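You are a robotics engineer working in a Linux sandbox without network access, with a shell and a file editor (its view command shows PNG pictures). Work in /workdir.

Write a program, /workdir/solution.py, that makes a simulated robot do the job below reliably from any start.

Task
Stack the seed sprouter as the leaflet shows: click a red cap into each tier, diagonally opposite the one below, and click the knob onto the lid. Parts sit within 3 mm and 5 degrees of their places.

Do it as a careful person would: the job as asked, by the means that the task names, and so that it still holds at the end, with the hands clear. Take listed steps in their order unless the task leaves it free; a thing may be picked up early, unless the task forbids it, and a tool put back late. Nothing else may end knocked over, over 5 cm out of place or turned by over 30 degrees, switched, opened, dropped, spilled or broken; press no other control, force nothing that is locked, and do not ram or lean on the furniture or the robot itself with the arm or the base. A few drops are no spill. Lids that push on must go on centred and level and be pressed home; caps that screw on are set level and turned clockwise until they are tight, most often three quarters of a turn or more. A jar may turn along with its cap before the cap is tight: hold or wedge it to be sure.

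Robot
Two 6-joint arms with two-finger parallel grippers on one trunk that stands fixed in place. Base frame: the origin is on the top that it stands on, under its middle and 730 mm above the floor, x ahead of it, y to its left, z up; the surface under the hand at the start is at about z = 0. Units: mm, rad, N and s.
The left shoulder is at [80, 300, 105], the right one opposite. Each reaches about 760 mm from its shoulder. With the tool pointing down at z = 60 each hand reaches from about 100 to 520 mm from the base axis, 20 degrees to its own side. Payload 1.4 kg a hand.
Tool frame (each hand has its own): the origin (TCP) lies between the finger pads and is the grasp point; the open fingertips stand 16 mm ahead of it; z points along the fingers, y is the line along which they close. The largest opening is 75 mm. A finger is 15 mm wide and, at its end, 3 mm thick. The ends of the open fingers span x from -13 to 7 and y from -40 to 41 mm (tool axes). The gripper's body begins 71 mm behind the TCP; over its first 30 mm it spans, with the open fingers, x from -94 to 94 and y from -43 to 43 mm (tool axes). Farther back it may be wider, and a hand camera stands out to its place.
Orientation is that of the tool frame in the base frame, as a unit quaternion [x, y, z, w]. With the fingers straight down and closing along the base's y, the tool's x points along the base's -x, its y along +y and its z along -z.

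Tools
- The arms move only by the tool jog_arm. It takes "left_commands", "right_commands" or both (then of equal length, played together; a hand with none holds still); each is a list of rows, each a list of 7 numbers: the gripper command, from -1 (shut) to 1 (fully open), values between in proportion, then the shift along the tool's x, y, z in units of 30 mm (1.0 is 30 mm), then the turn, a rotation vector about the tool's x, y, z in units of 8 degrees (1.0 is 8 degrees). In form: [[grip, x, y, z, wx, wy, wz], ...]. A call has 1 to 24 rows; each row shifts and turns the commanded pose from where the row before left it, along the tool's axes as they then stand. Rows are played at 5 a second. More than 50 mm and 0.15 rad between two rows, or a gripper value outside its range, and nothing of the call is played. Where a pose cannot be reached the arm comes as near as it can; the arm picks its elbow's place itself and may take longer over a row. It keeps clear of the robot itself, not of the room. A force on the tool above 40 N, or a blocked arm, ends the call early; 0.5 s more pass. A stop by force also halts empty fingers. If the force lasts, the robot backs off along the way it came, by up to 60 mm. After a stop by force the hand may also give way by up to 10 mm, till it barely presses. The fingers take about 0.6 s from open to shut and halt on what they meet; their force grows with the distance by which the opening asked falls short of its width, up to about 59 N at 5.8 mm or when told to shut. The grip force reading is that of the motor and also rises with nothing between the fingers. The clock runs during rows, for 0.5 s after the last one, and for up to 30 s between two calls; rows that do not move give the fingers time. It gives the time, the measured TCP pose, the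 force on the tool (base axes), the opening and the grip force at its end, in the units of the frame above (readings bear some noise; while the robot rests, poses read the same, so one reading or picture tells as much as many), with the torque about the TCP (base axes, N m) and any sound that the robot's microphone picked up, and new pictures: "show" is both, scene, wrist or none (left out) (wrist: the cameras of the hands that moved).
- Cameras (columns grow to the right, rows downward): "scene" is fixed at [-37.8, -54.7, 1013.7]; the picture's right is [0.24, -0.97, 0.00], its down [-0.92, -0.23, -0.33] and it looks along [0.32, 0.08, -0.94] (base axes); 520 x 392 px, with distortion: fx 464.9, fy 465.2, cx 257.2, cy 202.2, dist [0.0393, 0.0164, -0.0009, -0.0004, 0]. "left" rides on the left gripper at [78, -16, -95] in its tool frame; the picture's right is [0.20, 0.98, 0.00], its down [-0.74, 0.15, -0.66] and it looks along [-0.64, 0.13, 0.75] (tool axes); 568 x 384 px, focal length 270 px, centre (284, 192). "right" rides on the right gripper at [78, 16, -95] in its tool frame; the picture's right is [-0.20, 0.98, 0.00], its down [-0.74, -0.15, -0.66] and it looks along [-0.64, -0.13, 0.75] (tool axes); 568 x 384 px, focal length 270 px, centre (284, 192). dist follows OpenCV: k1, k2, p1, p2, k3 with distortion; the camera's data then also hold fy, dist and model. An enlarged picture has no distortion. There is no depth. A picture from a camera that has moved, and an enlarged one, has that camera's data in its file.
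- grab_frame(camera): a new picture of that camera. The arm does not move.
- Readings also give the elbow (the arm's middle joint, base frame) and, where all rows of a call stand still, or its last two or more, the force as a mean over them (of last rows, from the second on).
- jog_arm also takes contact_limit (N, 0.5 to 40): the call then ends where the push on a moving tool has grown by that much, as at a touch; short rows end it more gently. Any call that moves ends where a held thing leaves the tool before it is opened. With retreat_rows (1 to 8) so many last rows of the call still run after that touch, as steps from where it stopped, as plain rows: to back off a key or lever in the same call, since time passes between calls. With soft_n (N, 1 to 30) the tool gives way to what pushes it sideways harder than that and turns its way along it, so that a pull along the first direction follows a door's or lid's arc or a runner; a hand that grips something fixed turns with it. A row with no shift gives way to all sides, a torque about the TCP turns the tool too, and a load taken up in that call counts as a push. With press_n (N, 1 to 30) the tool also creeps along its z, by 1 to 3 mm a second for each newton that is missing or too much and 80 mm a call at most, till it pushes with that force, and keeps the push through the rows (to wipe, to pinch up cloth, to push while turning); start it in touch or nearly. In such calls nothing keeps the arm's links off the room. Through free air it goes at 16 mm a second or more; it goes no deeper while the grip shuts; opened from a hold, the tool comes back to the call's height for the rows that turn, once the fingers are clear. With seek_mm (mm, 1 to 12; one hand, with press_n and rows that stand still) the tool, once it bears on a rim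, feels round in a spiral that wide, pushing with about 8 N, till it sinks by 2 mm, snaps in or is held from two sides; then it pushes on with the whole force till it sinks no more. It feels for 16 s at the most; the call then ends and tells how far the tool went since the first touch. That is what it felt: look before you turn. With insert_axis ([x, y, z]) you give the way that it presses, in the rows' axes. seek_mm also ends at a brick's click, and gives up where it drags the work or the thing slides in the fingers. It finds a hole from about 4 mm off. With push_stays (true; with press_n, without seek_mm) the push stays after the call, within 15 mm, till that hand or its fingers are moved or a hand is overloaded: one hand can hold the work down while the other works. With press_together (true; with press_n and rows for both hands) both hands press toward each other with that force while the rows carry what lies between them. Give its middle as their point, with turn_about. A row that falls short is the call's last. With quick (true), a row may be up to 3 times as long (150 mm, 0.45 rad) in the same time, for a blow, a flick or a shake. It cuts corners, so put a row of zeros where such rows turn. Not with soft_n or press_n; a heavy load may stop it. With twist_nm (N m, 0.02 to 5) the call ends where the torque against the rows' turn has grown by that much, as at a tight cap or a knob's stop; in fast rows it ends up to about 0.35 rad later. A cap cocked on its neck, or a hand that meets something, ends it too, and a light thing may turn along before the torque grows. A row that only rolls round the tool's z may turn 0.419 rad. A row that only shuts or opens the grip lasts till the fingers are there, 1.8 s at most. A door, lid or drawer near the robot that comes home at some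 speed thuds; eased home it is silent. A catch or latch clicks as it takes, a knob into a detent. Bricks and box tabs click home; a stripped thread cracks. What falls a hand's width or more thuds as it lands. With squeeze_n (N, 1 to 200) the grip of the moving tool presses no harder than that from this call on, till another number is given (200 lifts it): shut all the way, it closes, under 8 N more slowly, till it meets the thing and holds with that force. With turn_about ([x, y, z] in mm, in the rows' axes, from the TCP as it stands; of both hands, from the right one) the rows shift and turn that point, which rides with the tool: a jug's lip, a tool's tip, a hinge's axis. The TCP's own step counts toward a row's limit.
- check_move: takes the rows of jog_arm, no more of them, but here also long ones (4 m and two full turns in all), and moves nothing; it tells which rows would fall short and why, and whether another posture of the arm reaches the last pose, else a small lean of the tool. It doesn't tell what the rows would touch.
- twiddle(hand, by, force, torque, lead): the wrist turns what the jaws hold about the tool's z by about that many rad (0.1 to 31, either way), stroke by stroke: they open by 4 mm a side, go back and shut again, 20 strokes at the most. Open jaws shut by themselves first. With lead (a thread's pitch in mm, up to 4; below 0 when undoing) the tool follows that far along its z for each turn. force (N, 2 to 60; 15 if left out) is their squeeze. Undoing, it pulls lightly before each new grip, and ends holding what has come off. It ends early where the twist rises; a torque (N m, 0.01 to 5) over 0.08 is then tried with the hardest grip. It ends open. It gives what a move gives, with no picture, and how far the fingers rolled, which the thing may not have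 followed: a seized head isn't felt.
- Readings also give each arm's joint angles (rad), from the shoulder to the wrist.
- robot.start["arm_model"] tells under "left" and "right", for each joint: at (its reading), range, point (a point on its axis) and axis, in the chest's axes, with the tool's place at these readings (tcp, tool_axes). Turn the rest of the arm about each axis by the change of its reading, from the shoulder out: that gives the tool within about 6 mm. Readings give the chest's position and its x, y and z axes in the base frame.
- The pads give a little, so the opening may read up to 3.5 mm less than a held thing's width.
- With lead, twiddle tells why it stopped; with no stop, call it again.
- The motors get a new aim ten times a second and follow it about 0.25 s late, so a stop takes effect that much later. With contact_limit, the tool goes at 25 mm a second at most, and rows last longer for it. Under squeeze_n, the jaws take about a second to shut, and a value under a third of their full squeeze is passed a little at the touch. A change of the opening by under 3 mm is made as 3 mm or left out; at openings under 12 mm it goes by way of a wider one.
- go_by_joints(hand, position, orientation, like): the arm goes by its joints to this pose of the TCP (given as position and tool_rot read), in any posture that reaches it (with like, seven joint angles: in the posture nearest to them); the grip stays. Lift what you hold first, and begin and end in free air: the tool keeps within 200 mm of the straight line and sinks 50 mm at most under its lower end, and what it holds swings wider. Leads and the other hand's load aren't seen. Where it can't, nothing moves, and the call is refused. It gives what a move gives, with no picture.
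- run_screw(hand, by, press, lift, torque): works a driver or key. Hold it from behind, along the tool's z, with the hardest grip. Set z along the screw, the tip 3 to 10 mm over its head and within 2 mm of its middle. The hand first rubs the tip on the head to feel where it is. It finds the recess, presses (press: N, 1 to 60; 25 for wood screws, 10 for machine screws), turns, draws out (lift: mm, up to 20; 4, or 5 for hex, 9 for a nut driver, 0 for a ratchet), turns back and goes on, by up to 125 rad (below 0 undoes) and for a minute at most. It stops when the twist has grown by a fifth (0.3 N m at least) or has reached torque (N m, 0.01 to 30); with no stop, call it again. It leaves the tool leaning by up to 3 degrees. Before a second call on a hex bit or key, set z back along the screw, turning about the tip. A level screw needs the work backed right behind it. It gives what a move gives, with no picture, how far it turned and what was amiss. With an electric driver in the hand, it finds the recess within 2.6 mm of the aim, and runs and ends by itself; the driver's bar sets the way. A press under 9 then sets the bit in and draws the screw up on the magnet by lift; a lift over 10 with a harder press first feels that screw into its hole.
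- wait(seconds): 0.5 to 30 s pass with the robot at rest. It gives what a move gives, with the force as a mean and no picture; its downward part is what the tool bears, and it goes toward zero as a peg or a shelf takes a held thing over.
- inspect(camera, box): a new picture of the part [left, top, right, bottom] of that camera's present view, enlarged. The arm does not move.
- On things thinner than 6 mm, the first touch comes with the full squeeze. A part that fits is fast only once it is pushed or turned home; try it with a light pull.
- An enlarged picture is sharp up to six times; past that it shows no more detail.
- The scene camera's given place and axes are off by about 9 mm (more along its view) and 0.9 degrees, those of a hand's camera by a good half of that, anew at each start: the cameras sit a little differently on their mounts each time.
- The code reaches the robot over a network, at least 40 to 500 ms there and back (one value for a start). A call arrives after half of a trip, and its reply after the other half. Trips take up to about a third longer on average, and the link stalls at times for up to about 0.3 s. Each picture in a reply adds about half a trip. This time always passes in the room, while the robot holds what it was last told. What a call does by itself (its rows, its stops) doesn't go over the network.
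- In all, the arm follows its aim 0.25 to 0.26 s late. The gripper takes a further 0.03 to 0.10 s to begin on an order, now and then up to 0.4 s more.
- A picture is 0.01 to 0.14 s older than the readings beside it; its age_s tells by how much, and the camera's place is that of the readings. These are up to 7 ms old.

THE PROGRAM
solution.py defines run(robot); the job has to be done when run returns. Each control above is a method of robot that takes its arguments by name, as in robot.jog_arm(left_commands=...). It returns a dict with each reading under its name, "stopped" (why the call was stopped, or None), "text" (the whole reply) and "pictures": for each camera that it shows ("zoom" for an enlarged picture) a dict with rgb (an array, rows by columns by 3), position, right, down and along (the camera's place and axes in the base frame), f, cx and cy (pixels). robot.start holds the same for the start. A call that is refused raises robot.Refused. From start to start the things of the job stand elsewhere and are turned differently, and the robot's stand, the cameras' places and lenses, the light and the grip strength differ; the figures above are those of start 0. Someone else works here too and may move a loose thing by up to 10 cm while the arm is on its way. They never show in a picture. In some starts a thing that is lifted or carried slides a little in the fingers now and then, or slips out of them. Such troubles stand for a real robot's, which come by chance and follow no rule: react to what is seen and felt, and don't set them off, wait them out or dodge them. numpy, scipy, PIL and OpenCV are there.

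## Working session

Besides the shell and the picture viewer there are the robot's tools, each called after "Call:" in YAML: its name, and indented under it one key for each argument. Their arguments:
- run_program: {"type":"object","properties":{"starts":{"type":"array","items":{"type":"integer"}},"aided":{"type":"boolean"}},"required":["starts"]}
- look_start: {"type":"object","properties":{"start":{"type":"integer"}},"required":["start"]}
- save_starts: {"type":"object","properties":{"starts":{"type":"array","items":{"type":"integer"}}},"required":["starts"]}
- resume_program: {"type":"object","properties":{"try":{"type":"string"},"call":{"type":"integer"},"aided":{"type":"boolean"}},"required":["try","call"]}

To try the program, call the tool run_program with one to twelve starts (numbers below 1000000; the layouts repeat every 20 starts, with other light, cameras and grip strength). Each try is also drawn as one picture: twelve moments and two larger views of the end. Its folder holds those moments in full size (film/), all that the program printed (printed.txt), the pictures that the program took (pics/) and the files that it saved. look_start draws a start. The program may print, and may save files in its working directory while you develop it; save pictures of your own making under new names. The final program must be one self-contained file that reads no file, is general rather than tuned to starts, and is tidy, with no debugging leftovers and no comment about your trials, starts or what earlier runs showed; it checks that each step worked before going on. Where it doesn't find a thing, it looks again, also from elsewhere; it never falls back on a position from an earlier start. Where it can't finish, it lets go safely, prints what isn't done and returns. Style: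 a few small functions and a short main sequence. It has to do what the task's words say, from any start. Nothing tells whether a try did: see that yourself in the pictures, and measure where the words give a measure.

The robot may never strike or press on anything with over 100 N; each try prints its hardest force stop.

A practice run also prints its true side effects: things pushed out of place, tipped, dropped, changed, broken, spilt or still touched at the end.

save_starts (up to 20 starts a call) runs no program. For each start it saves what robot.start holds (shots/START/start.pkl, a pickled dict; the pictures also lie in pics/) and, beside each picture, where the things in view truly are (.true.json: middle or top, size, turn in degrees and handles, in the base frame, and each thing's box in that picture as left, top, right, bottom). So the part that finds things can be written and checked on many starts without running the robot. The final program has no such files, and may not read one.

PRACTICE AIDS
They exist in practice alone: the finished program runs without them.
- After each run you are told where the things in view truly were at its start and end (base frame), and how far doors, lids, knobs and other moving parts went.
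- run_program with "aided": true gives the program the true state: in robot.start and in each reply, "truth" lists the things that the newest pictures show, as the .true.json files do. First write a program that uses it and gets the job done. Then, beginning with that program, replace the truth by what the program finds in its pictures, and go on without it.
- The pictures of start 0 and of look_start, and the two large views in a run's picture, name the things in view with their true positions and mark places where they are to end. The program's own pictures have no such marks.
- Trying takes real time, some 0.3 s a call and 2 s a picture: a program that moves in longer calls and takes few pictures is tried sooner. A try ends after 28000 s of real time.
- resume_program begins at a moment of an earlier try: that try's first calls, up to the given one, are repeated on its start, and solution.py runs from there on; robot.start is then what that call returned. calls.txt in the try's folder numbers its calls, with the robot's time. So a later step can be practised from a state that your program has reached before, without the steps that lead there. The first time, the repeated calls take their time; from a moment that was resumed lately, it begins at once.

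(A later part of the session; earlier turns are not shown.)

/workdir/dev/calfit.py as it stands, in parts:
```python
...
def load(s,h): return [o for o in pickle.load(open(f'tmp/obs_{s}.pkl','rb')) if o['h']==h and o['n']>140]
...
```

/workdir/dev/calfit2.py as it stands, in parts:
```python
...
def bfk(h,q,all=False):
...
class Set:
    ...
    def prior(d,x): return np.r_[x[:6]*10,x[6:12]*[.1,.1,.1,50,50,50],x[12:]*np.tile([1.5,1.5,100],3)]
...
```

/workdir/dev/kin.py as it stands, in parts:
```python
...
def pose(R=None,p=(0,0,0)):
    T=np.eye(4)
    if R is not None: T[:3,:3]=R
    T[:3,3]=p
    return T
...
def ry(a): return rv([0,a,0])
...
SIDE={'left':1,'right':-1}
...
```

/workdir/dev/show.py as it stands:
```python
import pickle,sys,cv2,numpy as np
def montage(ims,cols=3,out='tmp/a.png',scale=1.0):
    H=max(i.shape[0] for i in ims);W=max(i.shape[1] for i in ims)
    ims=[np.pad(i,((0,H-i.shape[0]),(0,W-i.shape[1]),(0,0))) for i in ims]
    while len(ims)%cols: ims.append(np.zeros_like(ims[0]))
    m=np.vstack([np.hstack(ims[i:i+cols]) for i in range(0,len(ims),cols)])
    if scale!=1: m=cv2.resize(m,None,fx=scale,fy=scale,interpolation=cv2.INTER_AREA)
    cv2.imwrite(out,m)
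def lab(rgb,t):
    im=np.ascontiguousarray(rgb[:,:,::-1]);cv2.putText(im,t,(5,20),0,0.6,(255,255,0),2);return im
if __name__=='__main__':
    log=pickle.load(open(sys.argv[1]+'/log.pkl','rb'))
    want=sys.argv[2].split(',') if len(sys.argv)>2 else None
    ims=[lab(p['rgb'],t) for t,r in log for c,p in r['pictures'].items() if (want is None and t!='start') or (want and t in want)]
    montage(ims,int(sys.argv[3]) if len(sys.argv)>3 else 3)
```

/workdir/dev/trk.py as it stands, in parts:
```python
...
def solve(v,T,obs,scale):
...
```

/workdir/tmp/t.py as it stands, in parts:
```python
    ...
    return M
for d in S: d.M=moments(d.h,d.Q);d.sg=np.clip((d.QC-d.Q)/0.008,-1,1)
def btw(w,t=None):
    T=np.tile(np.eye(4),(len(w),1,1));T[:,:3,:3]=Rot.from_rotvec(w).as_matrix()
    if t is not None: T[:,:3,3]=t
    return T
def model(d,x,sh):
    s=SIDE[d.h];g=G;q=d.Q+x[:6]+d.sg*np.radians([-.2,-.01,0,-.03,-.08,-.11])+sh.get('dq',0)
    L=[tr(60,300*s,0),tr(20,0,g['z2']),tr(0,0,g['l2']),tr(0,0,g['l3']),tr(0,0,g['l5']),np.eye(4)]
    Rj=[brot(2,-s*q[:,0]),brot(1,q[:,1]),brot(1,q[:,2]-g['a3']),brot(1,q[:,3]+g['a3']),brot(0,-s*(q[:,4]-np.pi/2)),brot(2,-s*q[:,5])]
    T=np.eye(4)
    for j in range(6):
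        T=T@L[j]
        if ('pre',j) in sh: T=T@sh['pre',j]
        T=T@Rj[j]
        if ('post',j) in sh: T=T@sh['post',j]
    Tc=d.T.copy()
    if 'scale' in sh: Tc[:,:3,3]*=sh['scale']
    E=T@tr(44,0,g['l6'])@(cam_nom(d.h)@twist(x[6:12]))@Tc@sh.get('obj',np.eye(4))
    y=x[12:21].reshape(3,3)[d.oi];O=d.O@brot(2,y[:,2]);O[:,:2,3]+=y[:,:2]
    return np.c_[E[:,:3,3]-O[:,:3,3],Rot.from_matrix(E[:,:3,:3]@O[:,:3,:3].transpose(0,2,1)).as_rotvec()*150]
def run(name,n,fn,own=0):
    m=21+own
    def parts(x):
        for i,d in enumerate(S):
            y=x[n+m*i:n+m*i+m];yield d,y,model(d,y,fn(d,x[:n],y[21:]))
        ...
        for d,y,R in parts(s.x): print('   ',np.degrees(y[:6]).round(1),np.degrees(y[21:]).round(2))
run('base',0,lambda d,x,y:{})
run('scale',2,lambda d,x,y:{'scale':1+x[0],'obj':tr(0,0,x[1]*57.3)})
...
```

```bash
cd /workdir; python3 - <<'E'
s=open('tmp/t.py').read()
s=s[:s.index("run('base'")]
open('dev/calfit3.py','w').write(s)
open('tmp/t.py','w').write(s+'''
for d in S:
    F=bfk(d.h,d.Q,True);d.g=np.array([-f[:,2,:3] for f in F]) # gravity direction in each link frame
def f(d,x,y):
    s=SIDE[d.h];z=0*d.TG[:,0]
    return {'dq':np.c_[z,x[0]*d.TG[:,1],x[1]*d.TG[:,2],x[2]*d.TG[:,3]+x[3]*np.tanh((d.TG[:,3]-x[6]*10)/0.1),x[4]*np.tanh(d.TG[:,4]/0.05),x[5]*np.tanh(-s*d.g[5,:,1]/0.1)]}
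run('slop',7,f)
def f2(d,x,y):
    o=f(d,x,y);o['pre',0]=pose(ry(x[7]));o['scale']=1+x[8];return o
run('slop+tilt',9,f2)
def f3(d,x,y):
    o=f2(d,x,y);o['dq']=o['dq']+np.sin(2*d.Q)*y[:6]+np.cos(2*d.Q)*y[6:];return o
import matplotlib;matplotlib.use('Agg');import matplotlib.pyplot as plt
fig,ax=plt.subplots(6,6,figsize=(16,12))
for d in S:
    x=least_squares(lambda x:np.r_[model(d,x,{}).ravel(),d.prior(x)*np.r_[np.ones(12),np.ones(9)*3]],d.x).x;R=model(d,x,{})
    # residual expressed in the joints
    E=lambda dq:(model(d,x,{'dq':dq})-R)/1e-4
    Jm=np.stack([E(e*1e-4) for e in np.eye(6)],-1);dq=-np.linalg.solve(Jm,R[...,None])[...,0]*1e3
    m=np.array([o['tag'][0]=='v' for o in d.obs])
    for j in range(6):
        for k,c in enumerate([d.Q[:,j],d.TG[:,j],d.Q[:,0],d.Q[:,1:4].sum(1),d.Q[:,4],d.Q[:,5]]): ax[j,k].plot(c[m],dq[m,j],'.',ms=4);ax[j,k].set_ylim(-15,15)
plt.tight_layout();plt.savefig('tmp/a.png',dpi=80)
''')
E
OMP_NUM_THREADS=1 python3 tmp/t.py
```

```text
slop rms [0.47 0.59 0.51 0.56 0.61 0.28] 0.516 shared [ 0.039  0.142  0.822 -0.23  -0.109 -0.406  0.895]
slop+tilt rms [0.46 0.55 0.51 0.44 0.59 0.28] 0.483 shared [ 0.017  0.183  0.786 -0.177 -0.018 -0.338  1.017 -0.841  0.211]Traceback (most recent call last):
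  File "/workdir/tmp/t.py", line 55, in <module>
    import matplotlib;matplotlib.use('Agg');import matplotlib.pyplot as plt
    ^^^^^^^^^^^^^^^^^
ModuleNotFoundError: No module named 'matplotlib'
```

Call:
save_starts:
  starts: [20,21,22,23,24,25,26,27,28,29,30,31,32,33,34,35,36,37,38,39]

```text
shots/20: start.pkl, pics/000_scene.true.json, pics/000_right.true.json, pics/000_left.true.json
shots/21: start.pkl, pics/000_scene.true.json, pics/000_right.true.json, pics/000_left.true.json
shots/22: start.pkl, pics/000_scene.true.json, pics/000_right.true.json, pics/000_left.true.json
shots/23: start.pkl, pics/000_scene.true.json, pics/000_right.true.json, pics/000_left.true.json
shots/24: start.pkl, pics/000_scene.true.json, pics/000_right.true.json, pics/000_left.true.json
shots/25: start.pkl, pics/000_scene.true.json, pics/000_right.true.json, pics/000_left.true.json
shots/26: start.pkl, pics/000_scene.true.json, pics/000_right.true.json, pics/000_left.true.json
shots/27: start.pkl, pics/000_scene.true.json, pics/000_right.true.json, pics/000_left.true.json
shots/28: start.pkl, pics/000_scene.true.json, pics/000_right.true.json, pics/000_left.true.json
shots/29: start.pkl, pics/000_scene.true.json, pics/000_right.true.json, pics/000_left.true.json
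shots/30: start.pkl, pics/000_scene.true.json, pics/000_right.true.json, pics/000_left.true.json
shots/31: start.pkl, pics/000_scene.true.json, pics/000_right.true.json, pics/000_left.true.json
shots/32: start.pkl, pics/000_scene.true.json, pics/000_right.true.json, pics/000_left.true.json
shots/33: start.pkl, pics/000_scene.true.json, pics/000_right.true.json, pics/000_left.true.json
shots/34: start.pkl, pics/000_scene.true.json, pics/000_right.true.json, pics/000_left.true.json
shots/35: start.pkl, pics/000_scene.true.json, pics/000_right.true.json, pics/000_left.true.json
shots/36: start.pkl, pics/000_scene.true.json, pics/000_right.true.json, pics/000_left.true.json
shots/37: start.pkl, pics/000_scene.true.json, pics/000_right.true.json, pics/000_left.true.json
shots/38: start.pkl, pics/000_scene.true.json, pics/000_right.true.json, pics/000_left.true.json
shots/39: start.pkl, pics/000_scene.true.json, pics/000_right.true.json, pics/000_left.true.json
```

```bash
cd /workdir; cat > tmp/t.py <<'E'
import sys;sys.path.insert(0,'dev')
from show import *
import json
same=0
for s in range(20):
    a,b=[json.load(open(f'shots/{k}/pics/000_scene.true.json'))['things'] for k in (s,s+20)]
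    f=lambda t:{(o['name'],tuple(o['centre'])) for o in t}
    pa,pb=[pickle.load(open(f'shots/{k}/start.pkl','rb')) for k in (s,s+20)]
    print(s,len(f(a)&f(b)),len(a),len(b),pb['pictures']['scene']['position'].round(0),pb['right_position'],[(o['name'][-5:],o['centre'],o['tilt']) for o in b if (o['name'],tuple(o['centre'])) not in f(a)])
ims=[]
for s in range(40):
    d=pickle.load(open(f'shots/{s}/start.pkl','rb'));ims.append(lab(d['pictures']['right']['rgb'],str(s)))
montage(ims,8,scale=0.38)
E
python3 tmp/t.py
```

```text
0 12 12 12 [  34.  -24. 1036.] [398.5, -295.7, 122.9] []
1 12 12 12 [-46. 549. 757.] [397.1, -296.0, 126.5] []
2 12 12 12 [ -12. -266. 1026.] [396.7, -295.7, 119.2] []
3 11 11 11 [  63. -470. 1073.] [189.2, -629.7, 116.9] []
4 12 12 12 [-132. -127. 1397.] [398.9, -295.1, 119.3] []
5 12 12 12 [ 20. 592. 886.] [397.2, -295.1, 119.3] []
6 11 12 11 [ -78.  688. 1057.] [206.6, -520.7, 118.7] []
7 10 10 12 [-218. -965.  452.] [396.4, -295.8, 119.0] [('n cap', [196.0, -515.0, 19.0], 90), (' knob', [273.0, -589.0, 24.0], 0)]
8 11 12 11 [  86. -216. 1045.] [393.6, -295.0, 121.8] []
9 12 12 12 [-237. -954. 1003.] [398.7, -295.2, 126.2] []
10 12 12 12 [   16. -1040.   329.] [397.0, -295.1, 119.4] []
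11 11 12 11 [-57. 438. 849.] [396.8, -295.9, 119.2] []
12 11 11 11 [  80.   48. 1080.] [397.2, -295.3, 119.3] []
13 12 12 12 [  25. -159. 1130.] [396.7, -295.3, 119.0] []
14 12 12 12 [-189.  498.  870.] [397.1, -295.0, 119.7] []
15 10 13 11 [  81. -276. 1056.] [258.5, -480.0, 119.1] [('r lid', [518.0, -305.0, 19.0], 7)]
16 12 16 12 [-97. 429. 941.] [396.4, -295.4, 119.1] []
17 11 11 11 [  26.  -56. 1067.] [208.6, -621.4, 115.9] []
18 12 12 12 [ -64. -441. 1093.] [397.6, -295.8, 123.6] []
19 11 11 12 [-403. -665.  465.] [397.1, -295.3, 118.9] [('n cap', [113.0, -441.0, 9.0], 90)]
```

View /workdir/tmp/a.png

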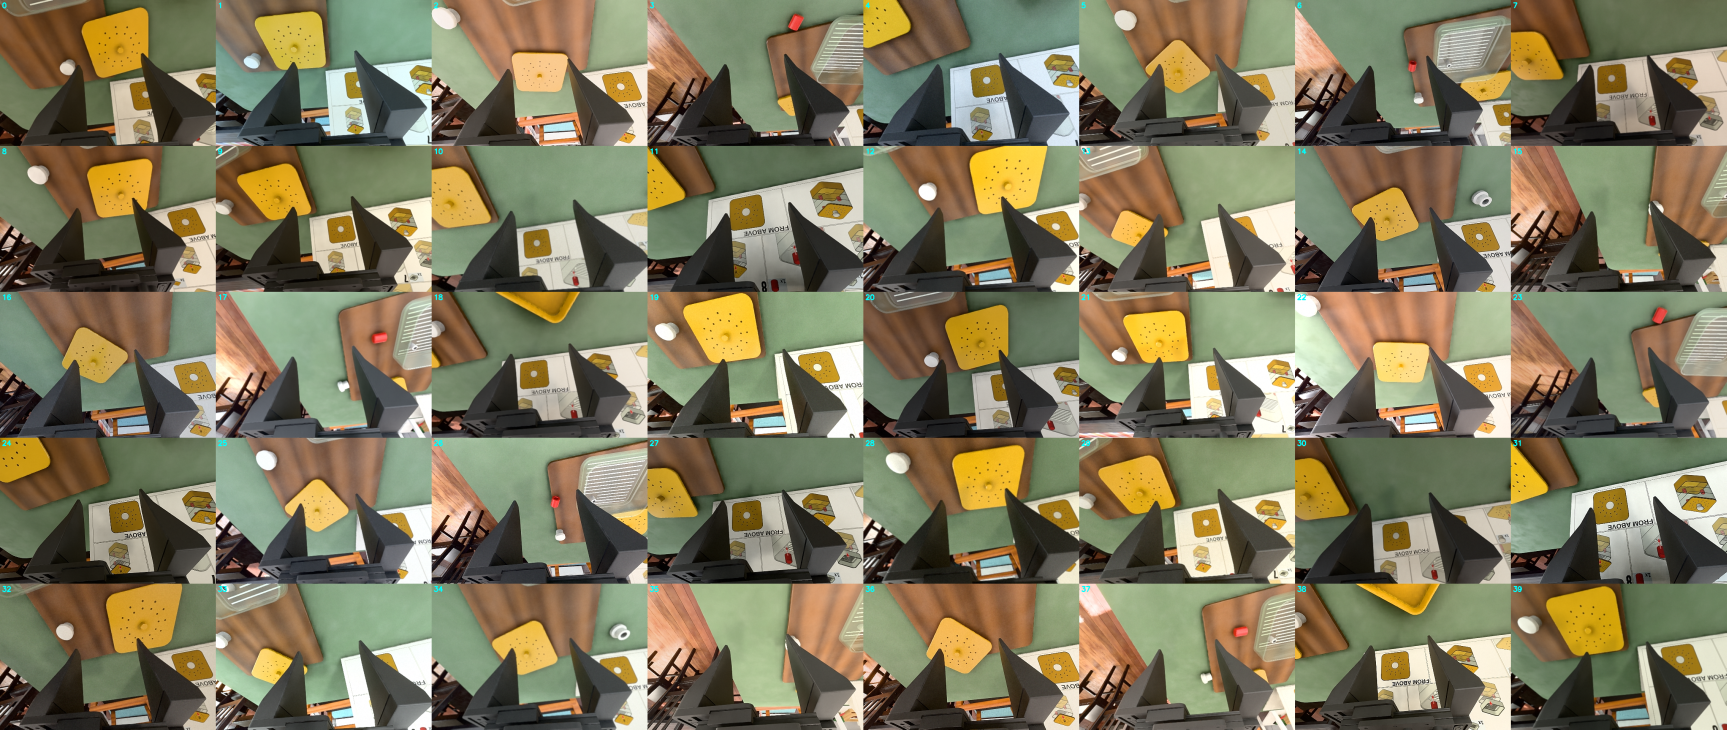

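```bash
cd /workdir; ls; ls dev runs tmp; cat dev/kin.py
```

```text
dev
pics
runs
shots
solution.py
start0
tmp
dev:
calfit.py
calfit2.py
calfit3.py
e1.py
e2.py
e3.py
e4.py
h.py
kin.py
show.py
trk.py
vis.py

runs:
002_start3
003_start5
004_start5
005_start14
005_start2
005_start5
006_start5
007_start5
008_start5

tmp:
a.png
bad_2.png
cal5.pkl
m0.png
m1.png
m2.png
m3.png
mont.py
obs_14.pkl
obs_2.pkl
obs_5.pkl
t.py
t0.py
tp.pkl
import numpy as np
from scipy.spatial.transform import Rotation as Rot
def rv(v): return Rot.from_rotvec(v).as_matrix()
def pose(R=None,p=(0,0,0)):
    T=np.eye(4)
    if R is not None: T[:3,:3]=R
    T[:3,3]=p
    return T
def rx(a): return rv([a,0,0])
def ry(a): return rv([0,a,0])
def rz(a): return rv([0,0,a])
DOWN=np.diag([-1.,1,-1])
def down(yaw=0,tilt=0): return rz(yaw)@ry(-tilt)@DOWN
def read_pose(r,h): return pose(Rot.from_quat(r[h+'_tool_rot']).as_matrix(),r[h+'_position'])
def fk_model(start,h,q):
    m=start['arm_model'][h]
    T=np.eye(4)
    for i in range(7):
        if i==2: continue
        a=np.array(m['axis'][i]);a=a/np.linalg.norm(a);p=np.array(m['point'][i])
        R=rv(a*(q[i]-m['at'][i]))
        T=T@pose(R,p-R@p)
    T=T@pose(np.array(m['tool_axes']).T,m['tcp'])
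    return pose(np.array(start['chest axes']).T,start['chest position'])@T
def rows_between(A,B,grip,step=40,turn=0.12):
    d=B[:3,3]-A[:3,3]; w=Rot.from_matrix(A[:3,:3].T@B[:3,:3]).as_rotvec()
    n=int(max(1,np.ceil(np.linalg.norm(d)/step),np.ceil(np.linalg.norm(w)/turn)))
    rows=[]
    for i in range(n):
        R=A[:3,:3]@rv(w*i/n)
        rows.append([grip,*(R.T@d/n/30),*(w/n/np.radians(8))])
    return [[float(x) for x in r] for r in rows]
class SArm:
    def __init__(s,robot,h):
        s.robot=robot;s.h=h;s.cmd=read_pose(robot.start,h);s.grip=1.;s.r=robot.start
    def jog(s,rows,**k):
        for i in range(0,len(rows),24):
            s.r=s.robot.jog_arm(**{s.h+'_commands':rows[i:i+24]},**k)
        return s.r
    def go(s,T,hold=0,step=40,**k):
        r=s.jog(rows_between(s.cmd,T,s.grip,step)+[[s.grip,0,0,0,0,0,0]]*hold,**k); s.cmd=T.copy()
        s.report(); return r
    def report(s):
        M=read_pose(s.r,s.h);T=s.cmd
        print(s.h,'t',s.r['time'],'cmd',T[:3,3].round(1),'err',(M[:3,3]-T[:3,3]).round(1),np.degrees(Rot.from_matrix(M[:3,:3]@T[:3,:3].T).as_rotvec()).round(1),'F',s.r[s.h+'_ft_force'],'q',s.r[s.h+'_joint angles'],s.r['stopped'])
G=dict(r2=20.,z2=104.9,l2=264.,l3=252.2,a3=0.2402,l5=73.9,l6=166.4,off=44.)
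SIDE={'left':1,'right':-1}
def fk(h,q,g=G):
    s=SIDE[h]
    T=pose(rz(-s*q[0]),[60,300*s,0])@pose(ry(q[1]),[g['r2'],0,g['z2']])@pose(ry(q[3]-g['a3']),[0,0,g['l2']])
    T=T@pose(ry(q[4]+g['a3']),[0,0,g['l3']])@pose(rx(-s*(q[5]-np.pi/2)),[0,0,g['l5']])@pose(rz(-s*q[6]),[0,0,0])
    return T@pose(None,[g['off'],0,g['l6']])
LO=np.array([-2.583,-1.535,0,0.035,-1.535,0.035,-2.059]);HI=np.array([3.019,2.059,0,3.054,1.535,3.106,2.059])
def ik(h,T,g=G):
    s=SIDE[h];R=T[:3,:3]
    W=T[:3,3]-g['off']*R[:,0]-g['l6']*R[:,2]-[60,300*s,g['z2']]
    a=np.arctan2(W[1],W[0]);z=rz(-a)@R[:,2]
    th=np.arctan2(z[0],z[2])%(2*np.pi);b=-np.arcsin(z[1])
    M=(rz(a)@ry(th)@rx(b)).T@R;c=np.arctan2(M[1,0],M[0,0])
    u=np.hypot(W[0],W[1])-g['r2']-g['l5']*np.sin(th);v=W[2]-g['l5']*np.cos(th)
    k=(u*u+v*v-g['l2']**2-g['l3']**2)/(2*g['l2']*g['l3'])
    if abs(k)>1: return None
    e=np.arccos(k);q2=np.arctan2(u,v)-np.arctan2(g['l3']*np.sin(e),g['l2']+g['l3']*k)
    return np.array([-s*a,q2,0,e+g['a3'],th-q2-e-g['a3'],np.pi/2-s*b,-s*c])
def margin(q): return -1 if q is None else np.delete(np.minimum(q-LO,HI-q),2).min()
def cam_nom(h):
    s=SIDE[h]
    z=np.array([-0.6434,0.133*s,0.7539]);x=np.array([0.2027*s,0.9792,0]);z/=np.linalg.norm(z);x-=z*(x@z);x/=np.linalg.norm(x)
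    return pose(np.array([x,np.cross(z,x),z]).T,[78,-16*s,-94.5])
def aim(h,X,dist,yaw,tilt,v=110):
    C=cam_nom(h);d=np.array([0,(v-192)/270.3,1]);d/=np.linalg.norm(d)
    pt=C[:3,3]+C[:3,:3]@d*dist;R=down(np.radians(yaw),np.radians(tilt))
    return pose(R,np.array(X)-R@pt)
def jgo(A,T,lift=None):
    q0=ik(A.h,A.cmd);q1=ik(A.h,T)
    if margin(q1)<0: print('UNREACHABLE',T[:3,3],q1);return False
    rows=[];P=A.cmd
    n=int(np.ceil(np.abs(q1-q0).max()/0.1))+1
    for i in range(1,n+1):
        N=fk(A.h,q0+(q1-q0)*i/n);rows+=rows_between(P,N,A.grip);P=N
    A.jog(rows+[[A.grip,0,0,0,0,0,0]]);A.cmd=T.copy();A.report();return True
```

```bash
cd /workdir; cat dev/h.py; cat dev/show.py; cat dev/vis.py; cat dev/trk.py
```

```text
import pickle
class Rec:
    def __init__(s,robot): s.robot=robot;s.log=[('start',robot.start)]
    def zoom(s,cam,c,z,tag,r=None):
        W,H=(520,392) if cam=='scene' else (568,384)
        w,h=W/z/2,H/z/2;c=np.clip(c,[w,h],[W-w,H-h])
        x=s.robot.inspect(camera=cam,box=[int(x) for x in (c[0]-w,c[1]-h,c[0]+w,c[1]+h)])
        if r: x={**r,**x}
        s.log.append((tag,x))
    def save(s): pickle.dump(s.log,open('log.pkl','wb'))
import pickle,sys,cv2,numpy as np
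def montage(ims,cols=3,out='tmp/a.png',scale=1.0):
    H=max(i.shape[0] for i in ims);W=max(i.shape[1] for i in ims)
    ims=[np.pad(i,((0,H-i.shape[0]),(0,W-i.shape[1]),(0,0))) for i in ims]
    while len(ims)%cols: ims.append(np.zeros_like(ims[0]))
    m=np.vstack([np.hstack(ims[i:i+cols]) for i in range(0,len(ims),cols)])
    if scale!=1: m=cv2.resize(m,None,fx=scale,fy=scale,interpolation=cv2.INTER_AREA)
    cv2.imwrite(out,m)
def lab(rgb,t):
    im=np.ascontiguousarray(rgb[:,:,::-1]);cv2.putText(im,t,(5,20),0,0.6,(255,255,0),2);return im
if __name__=='__main__':
    log=pickle.load(open(sys.argv[1]+'/log.pkl','rb'))
    want=sys.argv[2].split(',') if len(sys.argv)>2 else None
    ims=[lab(p['rgb'],t) for t,r in log for c,p in r['pictures'].items() if (want is None and t!='start') or (want and t in want)]
    montage(ims,int(sys.argv[3]) if len(sys.argv)>3 else 3)
import cv2,numpy as np
from kin import *
def campose(p): return pose(np.array([p['right'],p['down'],p['along']]).T,p['position'])
def project(p,X,C=None):
    C=campose(p) if C is None else C
    d=(np.asarray(X,float)-C[:3,3])@C[:3,:3]
    return np.stack([p['cx']+p['f']*d[...,0]/d[...,2],p['cy']+p['f']*d[...,1]/d[...,2]],-1)
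def rectify(p,T,ur,vr,res,ax=(0,1),C=None,grid=10):
    u=np.arange(ur[0],ur[1],res);v=np.arange(vr[0],vr[1],res);U,V=np.meshgrid(u,v)
    X=T[:3,3]+U[...,None]*T[:3,ax[0]]+V[...,None]*T[:3,ax[1]]
    m=project(p,X,C).astype(np.float32)
    im=cv2.remap(np.ascontiguousarray(p['rgb'][:,:,::-1]),m[...,0],m[...,1],cv2.INTER_CUBIC)
    if grid:
        o=im.copy()
        for a in range(int(np.ceil(ur[0]/grid))*grid,int(ur[1]),grid):
            x=int((a-ur[0])/res);cv2.line(o,(x,0),(x,im.shape[0]),(255,255,0) if a else (0,0,255),1)
            if a%(2*grid)==0: cv2.putText(im,str(a),(x,12),0,0.4,(255,0,0),1);cv2.putText(o,str(a),(x,12),0,0.4,(255,0,0),1)
        for a in range(int(np.ceil(vr[0]/grid))*grid,int(vr[1]),grid):
            y=int((a-vr[0])/res);cv2.line(o,(0,y),(im.shape[1],y),(255,255,0) if a else (0,0,255),1)
            if a%(2*grid)==0: cv2.putText(im,str(a),(0,y),0,0.4,(255,0,0),1);cv2.putText(o,str(a),(0,y),0,0.4,(255,0,0),1)
        im=cv2.addWeighted(im,0.7,o,0.3,0)
    return im
from vis import *
from scipy.ndimage import gaussian_filter1d
inv=np.linalg.inv
def apply(T,X): return np.asarray(X,float)@T[:3,:3].T+T[:3,3]
def twist(x): return pose(rv(x[3:]),x[:3])
def log6(T): return np.r_[T[:3,3],Rot.from_matrix(T[:3,:3]).as_rotvec()]
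class View:
    def __init__(s,p):
        s.rgb=p['rgb'].astype(np.float32);s.f=p['f'];s.c=np.array([p['cx'],p['cy']]);s.H,s.W=s.rgb.shape[:2]
    def px(s,X): return s.c+s.f*X[...,:2]/np.maximum(X[...,2:],1)
    def at(s,img,uv):
        uv=(uv-0.5).astype(np.float32)
        return cv2.remap(img,uv[...,0],uv[...,1],cv2.INTER_LINEAR,borderValue=np.nan)
RIBS=[(y,-48,16 if y in(24,32) else 48) for y in range(-48,49,8)]
ZR=5.
def tier_template(res=1.0):
    n=int(56/res);g=np.arange(-n,n+1)*res;X,Y=np.meshgrid(g,g);im=np.zeros(X.shape,np.float32)
    for y,a,b in RIBS: im+=np.exp(-(Y-y)**2/2/1.1**2)*((X>a)&(X<b))
    return im
def plane(v,img,T,half,res):
    g=np.arange(-half,half+res/2,res);X,Y=np.meshgrid(g,g)
    return v.at(img,v.px(apply(T,np.stack([X,Y,0*X],-1))))
def white(v): return v.rgb@np.float32([0.1,0.3,0.6])
def coarse(v,T,span=35,yaws=range(-6,7,3),scales=(-20,-10,0,10,20)):
    tp=tier_template();best=(-1,None);W=white(v)
    for dz in scales:
      for a in yaws:
        P=T@pose(rz(np.radians(a)),[0,0,ZR+dz])
        im=plane(v,W,P,56+span,1.);im=np.nan_to_num(im,nan=np.nanmean(im));im=im-cv2.GaussianBlur(im,(0,0),3)
        m=cv2.matchTemplate(np.clip(im,-15,15),tp-cv2.GaussianBlur(tp,(0,0),3),cv2.TM_CCOEFF_NORMED);_,sc,_,l=cv2.minMaxLoc(m)
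        if sc>best[0]: best=(sc,P@pose(None,[l[0]-span,l[1]-span,-ZR]))
    return best
def peak(R,s):
    R=np.nan_to_num(R,nan=-1e3);i=np.clip(R.argmax(1),1,len(s)-2);k=np.arange(len(R))
    a,b,c=R[k,i-1],R[k,i],R[k,i+1]
    ok=(b>=a)&(b>=c)&(a>-999)&(c>-999)
    return s[i]+(s[1]-s[0])*np.clip(0.5*(a-c)/np.minimum(a-2*b+c,-1e-9),-1,1),np.where(ok,b,0)
def tier_obs(v,T,reach):
    W=white(v);out=[]
    P=np.array([[x,y,ZR] for y,a,b in RIBS for x in np.arange(a+4,b,8)]);N=np.tile([0.,1,0],(len(P),1));Tn=np.tile([1.,0,0],(len(P),1))
    s=np.arange(-reach-3,reach+3.01,0.2)
    def prof(P,N,Tn,ts): return np.mean([v.at(W,v.px(apply(T,P[:,None]+s[:,None]*N[:,None]+t*Tn[:,None]))) for t in ts],0)
    I=gaussian_filter1d(prof(P,N,Tn,(-2,-1,0,1,2)),2.5,axis=1)
    R=I[:,15:-15]-0.5*(I[:,5:-25]+I[:,25:-5])-0.3*np.abs(I[:,5:-25]-I[:,25:-5])
    d,q=peak(R,s[15:-15]);ok=q>6;out.append((P[ok],N[ok],Tn[ok],d[ok],np.ones(ok.sum())));n=ok.sum()
    P=np.array([[x,y,ZR] for y,a,b in RIBS for x in (a,b)]);N=np.tile([[-1.,0,0],[1,0,0]],(13,1));Tn=np.tile([0.,1,0],(26,1))
    I=prof(P,N,Tn,(-.4,0,.4))-prof(P,N,Tn,(-2.5,2.5))
    R=-gaussian_filter1d(I,2.5,axis=1,order=1)[:,15:-15]*6
    d,q=peak(R,s[15:-15]);ok=q>6;out.append((P[ok],N[ok],Tn[ok],d[ok],2*np.ones(ok.sum())))
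    return [np.concatenate(x) for x in zip(*out)]
def solve(v,T,obs,scale):
    P,N,Tn,d,w=obs
    uv=v.px(apply(T,P+d[:,None]*N));t=v.px(apply(T,P+d[:,None]*N+0.1*Tn))-uv
    n=np.c_[-t[:,1],t[:,0]];n/=np.linalg.norm(n,axis=1)[:,None];k=T[2,3]/v.f
    f=lambda T:((v.px(apply(T,P))-uv)*n).sum(1)*k
    for it in range(4):
        r=f(T);J=np.array([(f(T@twist(e*1e-4))-r)/1e-4 for e in np.eye(6)]).T
        ww=w/(1+(r/scale)**2)**2
        A=J.T@(J*ww[:,None])+np.diag([1e-4]*3+[1e-1]*3)
        T=T@twist(-np.linalg.solve(A,J.T@(ww*r)))
    return T,f(T),A
def track_tier(v,T):
    for reach,sc in ((3.5,2),(3,1),(2,.5),(1.2,.3),(1,.2)):
        obs=tier_obs(v,T,reach)
        if len(obs[0])<30: return T,0,9
        T,r,A=solve(v,T,obs,sc)
    g=np.abs(r)<0.3
    return T,g.sum(),np.sqrt(np.mean(r[g]**2))
```

```bash
cd /workdir; cat dev/e3.py; cat dev/calfit.py; ls start0/pics shots/5 shots/5/pics; cat shots/5/pics/*scene*.true.json
```

```text
def run(robot):
    K=Rec(robot);rng=np.random.default_rng(1)
    A={h:SArm(robot,h) for h in SIDE}
    tiers=[np.array(t['centre']) for t in robot.start['truth'] if 'tier' in t['name']]
    for h,a in A.items(): jgo(a,fk(h,[-1.0,-0.2,0,1.5,1.3,1.57,0]))
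    for h,a in A.items():
        s=SIDE[h]
        jgo(a,pose(down(-s*0.5,0.1),[200,s*150,150]))
        for g in (1.,0.,-1.):
            a.grip=g;a.jog([[g,0,0,0,0,0,0]]*3)
            K.zoom(h,(284,200),1.3,f'fing_{h}_{g}',a.r)
            K.zoom(h,(284,160),2.5 if g>0.5 else 4,f'fingz_{h}_{g}',a.r)
        a.grip=1.
        n=0
        while n<36:
            t=tiers[rng.integers(len(tiers))]
            az=np.degrees(np.arctan2(t[1]-300*s,t[0]-60))
            T=aim(h,t+[0,0,-15],rng.uniform(200,320),az+rng.uniform(-110,110),rng.uniform(-25,25),rng.uniform(90,130))
            q=ik(h,T)
            if margin(q)<0.05 or T[2,3]<115 or T[0,3]>400 or np.hypot(T[0,3]-60,T[1,3]-300*s)<190 or np.hypot(T[0,3],T[1,3])<220 or s*T[1,3]<-50: continue
            n+=1
            q0=ik(h,a.cmd)
            if min(fk(h,q0+(q-q0)*u)[2,3] for u in np.linspace(0,1,9))<105: n-=1;continue
            jgo(a,T);K.zoom(h,(284,115),1.7,f'v_{h}_{n}',{**a.r,'cmd':a.cmd,'tier':t})
            if n%12==0:
                for j in (0,1,3,4,5,6):
                    for d in (0.04,0,-0.04,0):
                        qq=q.copy();qq[j]+=d
                        jgo(a,fk(h,qq))
                        if d==0 and n==12: K.zoom(h,(284,115),1.7,f'h_{h}_{n}_{j}',{**a.r,'cmd':a.cmd,'tier':t})
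                        else: K.log.append((f'n_{h}_{j}',{**a.r,'cmd':a.cmd}))
        jgo(a,fk(h,[-1.0,-0.2,0,1.5,1.3,1.57,0]))
    K.save()
from trk import *
from scipy.optimize import least_squares
import pickle
J=[0,1,3,4,5,6]
def frames(h,q):
    s=SIDE[h];g=G;F=[]
    T=pose(rz(-s*q[0]),[60,300*s,0]);F.append((T,-s*T[:3,2]))
    T=T@pose(ry(q[1]),[g['r2'],0,g['z2']]);F.append((T,T[:3,1]))
    T=T@pose(ry(q[3]-g['a3']),[0,0,g['l2']]);F.append((T,T[:3,1]))
    T=T@pose(ry(q[4]+g['a3']),[0,0,g['l3']]);F.append((T,T[:3,1]))
    T=T@pose(rx(-s*(q[5]-np.pi/2)),[0,0,g['l5']]);F.append((T,-s*T[:3,0]))
    T=T@pose(rz(-s*q[6]),[0,0,0]);F.append((T,-s*T[:3,2]))
    return F
MASS=[(1,[0,0,132],1.4),(2,[30,0,130],1.0),(3,[30,0,50],0.45),(4,[0,0,30],0.4),(5,[8,0,80],0.7)]
def grav(h,q):
    F=frames(h,q);t=np.zeros(6)
    for l,c,m in MASS:
        p=apply(F[l][0],c)
        for j in range(l+1): t[j]+=np.cross(p-F[j][0][:3,3],[0,0,-9.81e-3*m])@F[j][1]
    return t
def load(s,h): return [o for o in pickle.load(open(f'tmp/obs_{s}.pkl','rb')) if o['h']==h and o['n']>140]
def fit(obs,h,feats,verbose=True,extra=False):
    Q=np.array([ik(h,o['H']) for o in obs]);Q=0.5*(Q+np.array([o['q'] for o in obs]))
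    QC=np.array([ik(h,o['cmd']) for o in obs]);TG=np.array([grav(h,q) for q in Q])
    Fm=feats(Q[:,J],QC[:,J],TG) # list of (joint, column)
    keys=sorted({tuple(o['O'][:2,3]) for o in obs});oi=[keys.index(tuple(o['O'][:2,3])) for o in obs]
    n=len(Fm)
    def res(x):
        D=np.zeros((len(obs),7))
        for a,(j,c) in zip(x,Fm): D[:,J[j]]+=a*c
        X=cam_nom(h)@twist(x[n:n+6]);B=twist(x[n+6:n+12]);out=[]
        for o,q,d,k in zip(obs,Q,D,oi):
            y=x[n+12+3*k:n+15+3*k];O=o['O']@pose(rz(y[2]),[y[0],y[1],0])
            b=pose(None,[60,300*SIDE[h],0])
            E=b@B@inv(b)@fk(h,q+d)@X@o['T']
            out.append(np.r_[E[:3,3]-O[:3,3],Rot.from_matrix(E[:3,:3]@O[:3,:3].T).as_rotvec()*150])
        return np.r_[np.ravel(out),x[n+12:]*np.tile([2,2,200],len(keys)),x[n:n+6]*[.05,.05,.05,20,20,20],x[n+6:n+12]*(np.array([.05,.05,.05,20,20,1e3]) if extra else 1e4),x[:n]*1]
    s=least_squares(res,np.zeros(n+12+3*len(keys)),loss='soft_l1')
    R=s.fun[:6*len(obs)].reshape(-1,6)
    if verbose: print(h,'rms',np.sqrt((R**2).mean(0)).round(2),'par',np.degrees(s.x[:n]).round(2),'X',s.x[n:n+3].round(1),np.degrees(s.x[n+3:n+6]).round(2),'B',s.x[n+6:n+9].round(1),np.degrees(s.x[n+9:n+12]).round(2))
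    return s,R,Q,QC,TG
shots/5:
pics
start.pkl

shots/5/pics:
000_left.json
000_left.png
000_left.true.json
000_right.json
000_right.png
000_right.true.json
000_scene.json
000_scene.png
000_scene.true.json

start0/pics:
000_left.json
000_left.png
000_right.json
000_right.png
000_scene.json
000_scene.png
{"time_s": 0.0, "things": [{"name": "sprouter base", "centre": [276.0, -36.0, 25.0], "size": [124.0, 124.0, 50.0], "yaw": 15.0, "tilt": 0, "foot_top_z": [0.0, 50.0], "box": [187, 164, 256, 236]}, {"name": "sprouting tier", "centre": [268.0, 252.0, 32.0], "size": [124.0, 124.0, 44.0], "yaw": -90.0, "tilt": 0, "foot_top_z": [10.0, 54.0], "box": [119, 94, 187, 152]}, {"name": "sprouting tier", "centre": [446.0, 291.0, 32.0], "size": [124.0, 124.0, 44.0], "yaw": 176.0, "tilt": 0, "foot_top_z": [10.0, 54.0], "box": [175, 62, 235, 111]}, {"name": "sprouting tier", "centre": [268.0, -252.0, 32.0], "size": [124.0, 124.0, 44.0], "yaw": -90.0, "tilt": 0, "foot_top_z": [10.0, 54.0], "box": [261, 247, 325, 311]}, {"name": "sprouter lid", "centre": [472.0, -330.0, 22.0], "size": [124.0, 124.0, 23.0], "yaw": 32.0, "tilt": 0, "foot_top_z": [10.0, 33.0], "box": [347, 217, 415, 280]}, {"name": "siphon cap", "centre": [162.0, 389.0, 9.0], "size": [18.0, 18.0, 22.0], "yaw": 72.0, "tilt": 90, "foot_top_z": [0.0, 18.0], "box": [87, 110, 95, 121]}, {"name": "siphon cap", "centre": [379.0, 402.0, 19.0], "size": [18.0, 18.0, 22.0], "yaw": -71.0, "tilt": 90, "foot_top_z": [10.0, 28.0], "box": [157, 73, 167, 82]}, {"name": "siphon cap", "centre": [155.0, -349.0, 9.0], "size": [18.0, 18.0, 22.0], "yaw": 78.0, "tilt": 90, "foot_top_z": [0.0, 18.0], "box": [261, 339, 274, 354]}, {"name": "sprouter knob", "centre": [341.0, -392.0, 24.0], "size": [30.0, 30.0, 28.0], "yaw": -124.0, "tilt": 0, "foot_top_z":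 [10.0, 38.0], "box": [351, 294, 367, 313]}, {"name": "sprouter tray board", "centre": [345.0, 300.0, 5.0], "size": [240.0, 300.0, 10.0], "yaw": -90.0, "tilt": 0, "foot_top_z": [0.0, 10.0], "box": [99, 62, 243, 161]}, {"name": "sprouter lid board", "centre": [345.0, -300.0, 5.0], "size": [240.0, 300.0, 10.0], "yaw": -90.0, "tilt": 0, "foot_top_z": [0.0, 10.0], "box": [256, 202, 418, 364]}, {"name": "leaflet", "centre": [612.0, -14.0, 133.0], "size": [420.0, 193.0, 265.0], "yaw": -90.0, "tilt": 0, "foot_top_z": [0.0, 265.0], "box": [247, -1, 444, 208]}]}
```

View /workdir/start0/pics/000_scene.png

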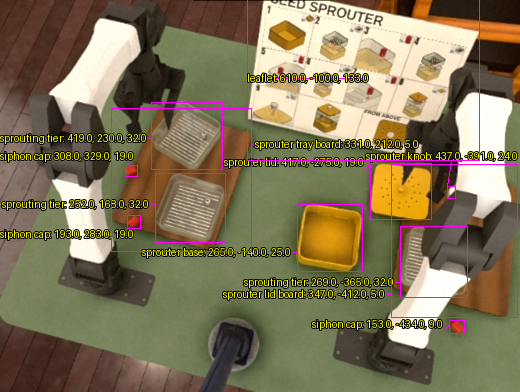

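```bash
cd /workdir; python3 -c "
import pickle
for r in ['003_start5','004_start5']:
    log=pickle.load(open('runs/%s/log.pkl'%r,'rb'))
    print([t for t,_ in log])
"; python3 dev/show.py runs/004_start5
```

```text
['start', 'tier_a', 'tier_b', 'tier_c', 'tier_cz', 'knob', 'knobz', 'lid', 'lidz', 'base', 'basez', 'cap', 'capz', 'cap2', 'cap2z', 'cap3', 'cap3z']
['start', 'g-10_1.0', 'gz-10_1.0', 'g-10_-1.0', 'gz-10_-1.0', 'g-100_1.0', 'gz-100_1.0', 'g-100_-1.0', 'gz-100_-1.0', 'g45_1.0', 'gz45_1.0', 'g45_-1.0', 'gz45_-1.0', 'own_closed', 't2', 't3', 't4', 't5', 'l2', 'l3', 'l4', 'b2', 'b3']
```

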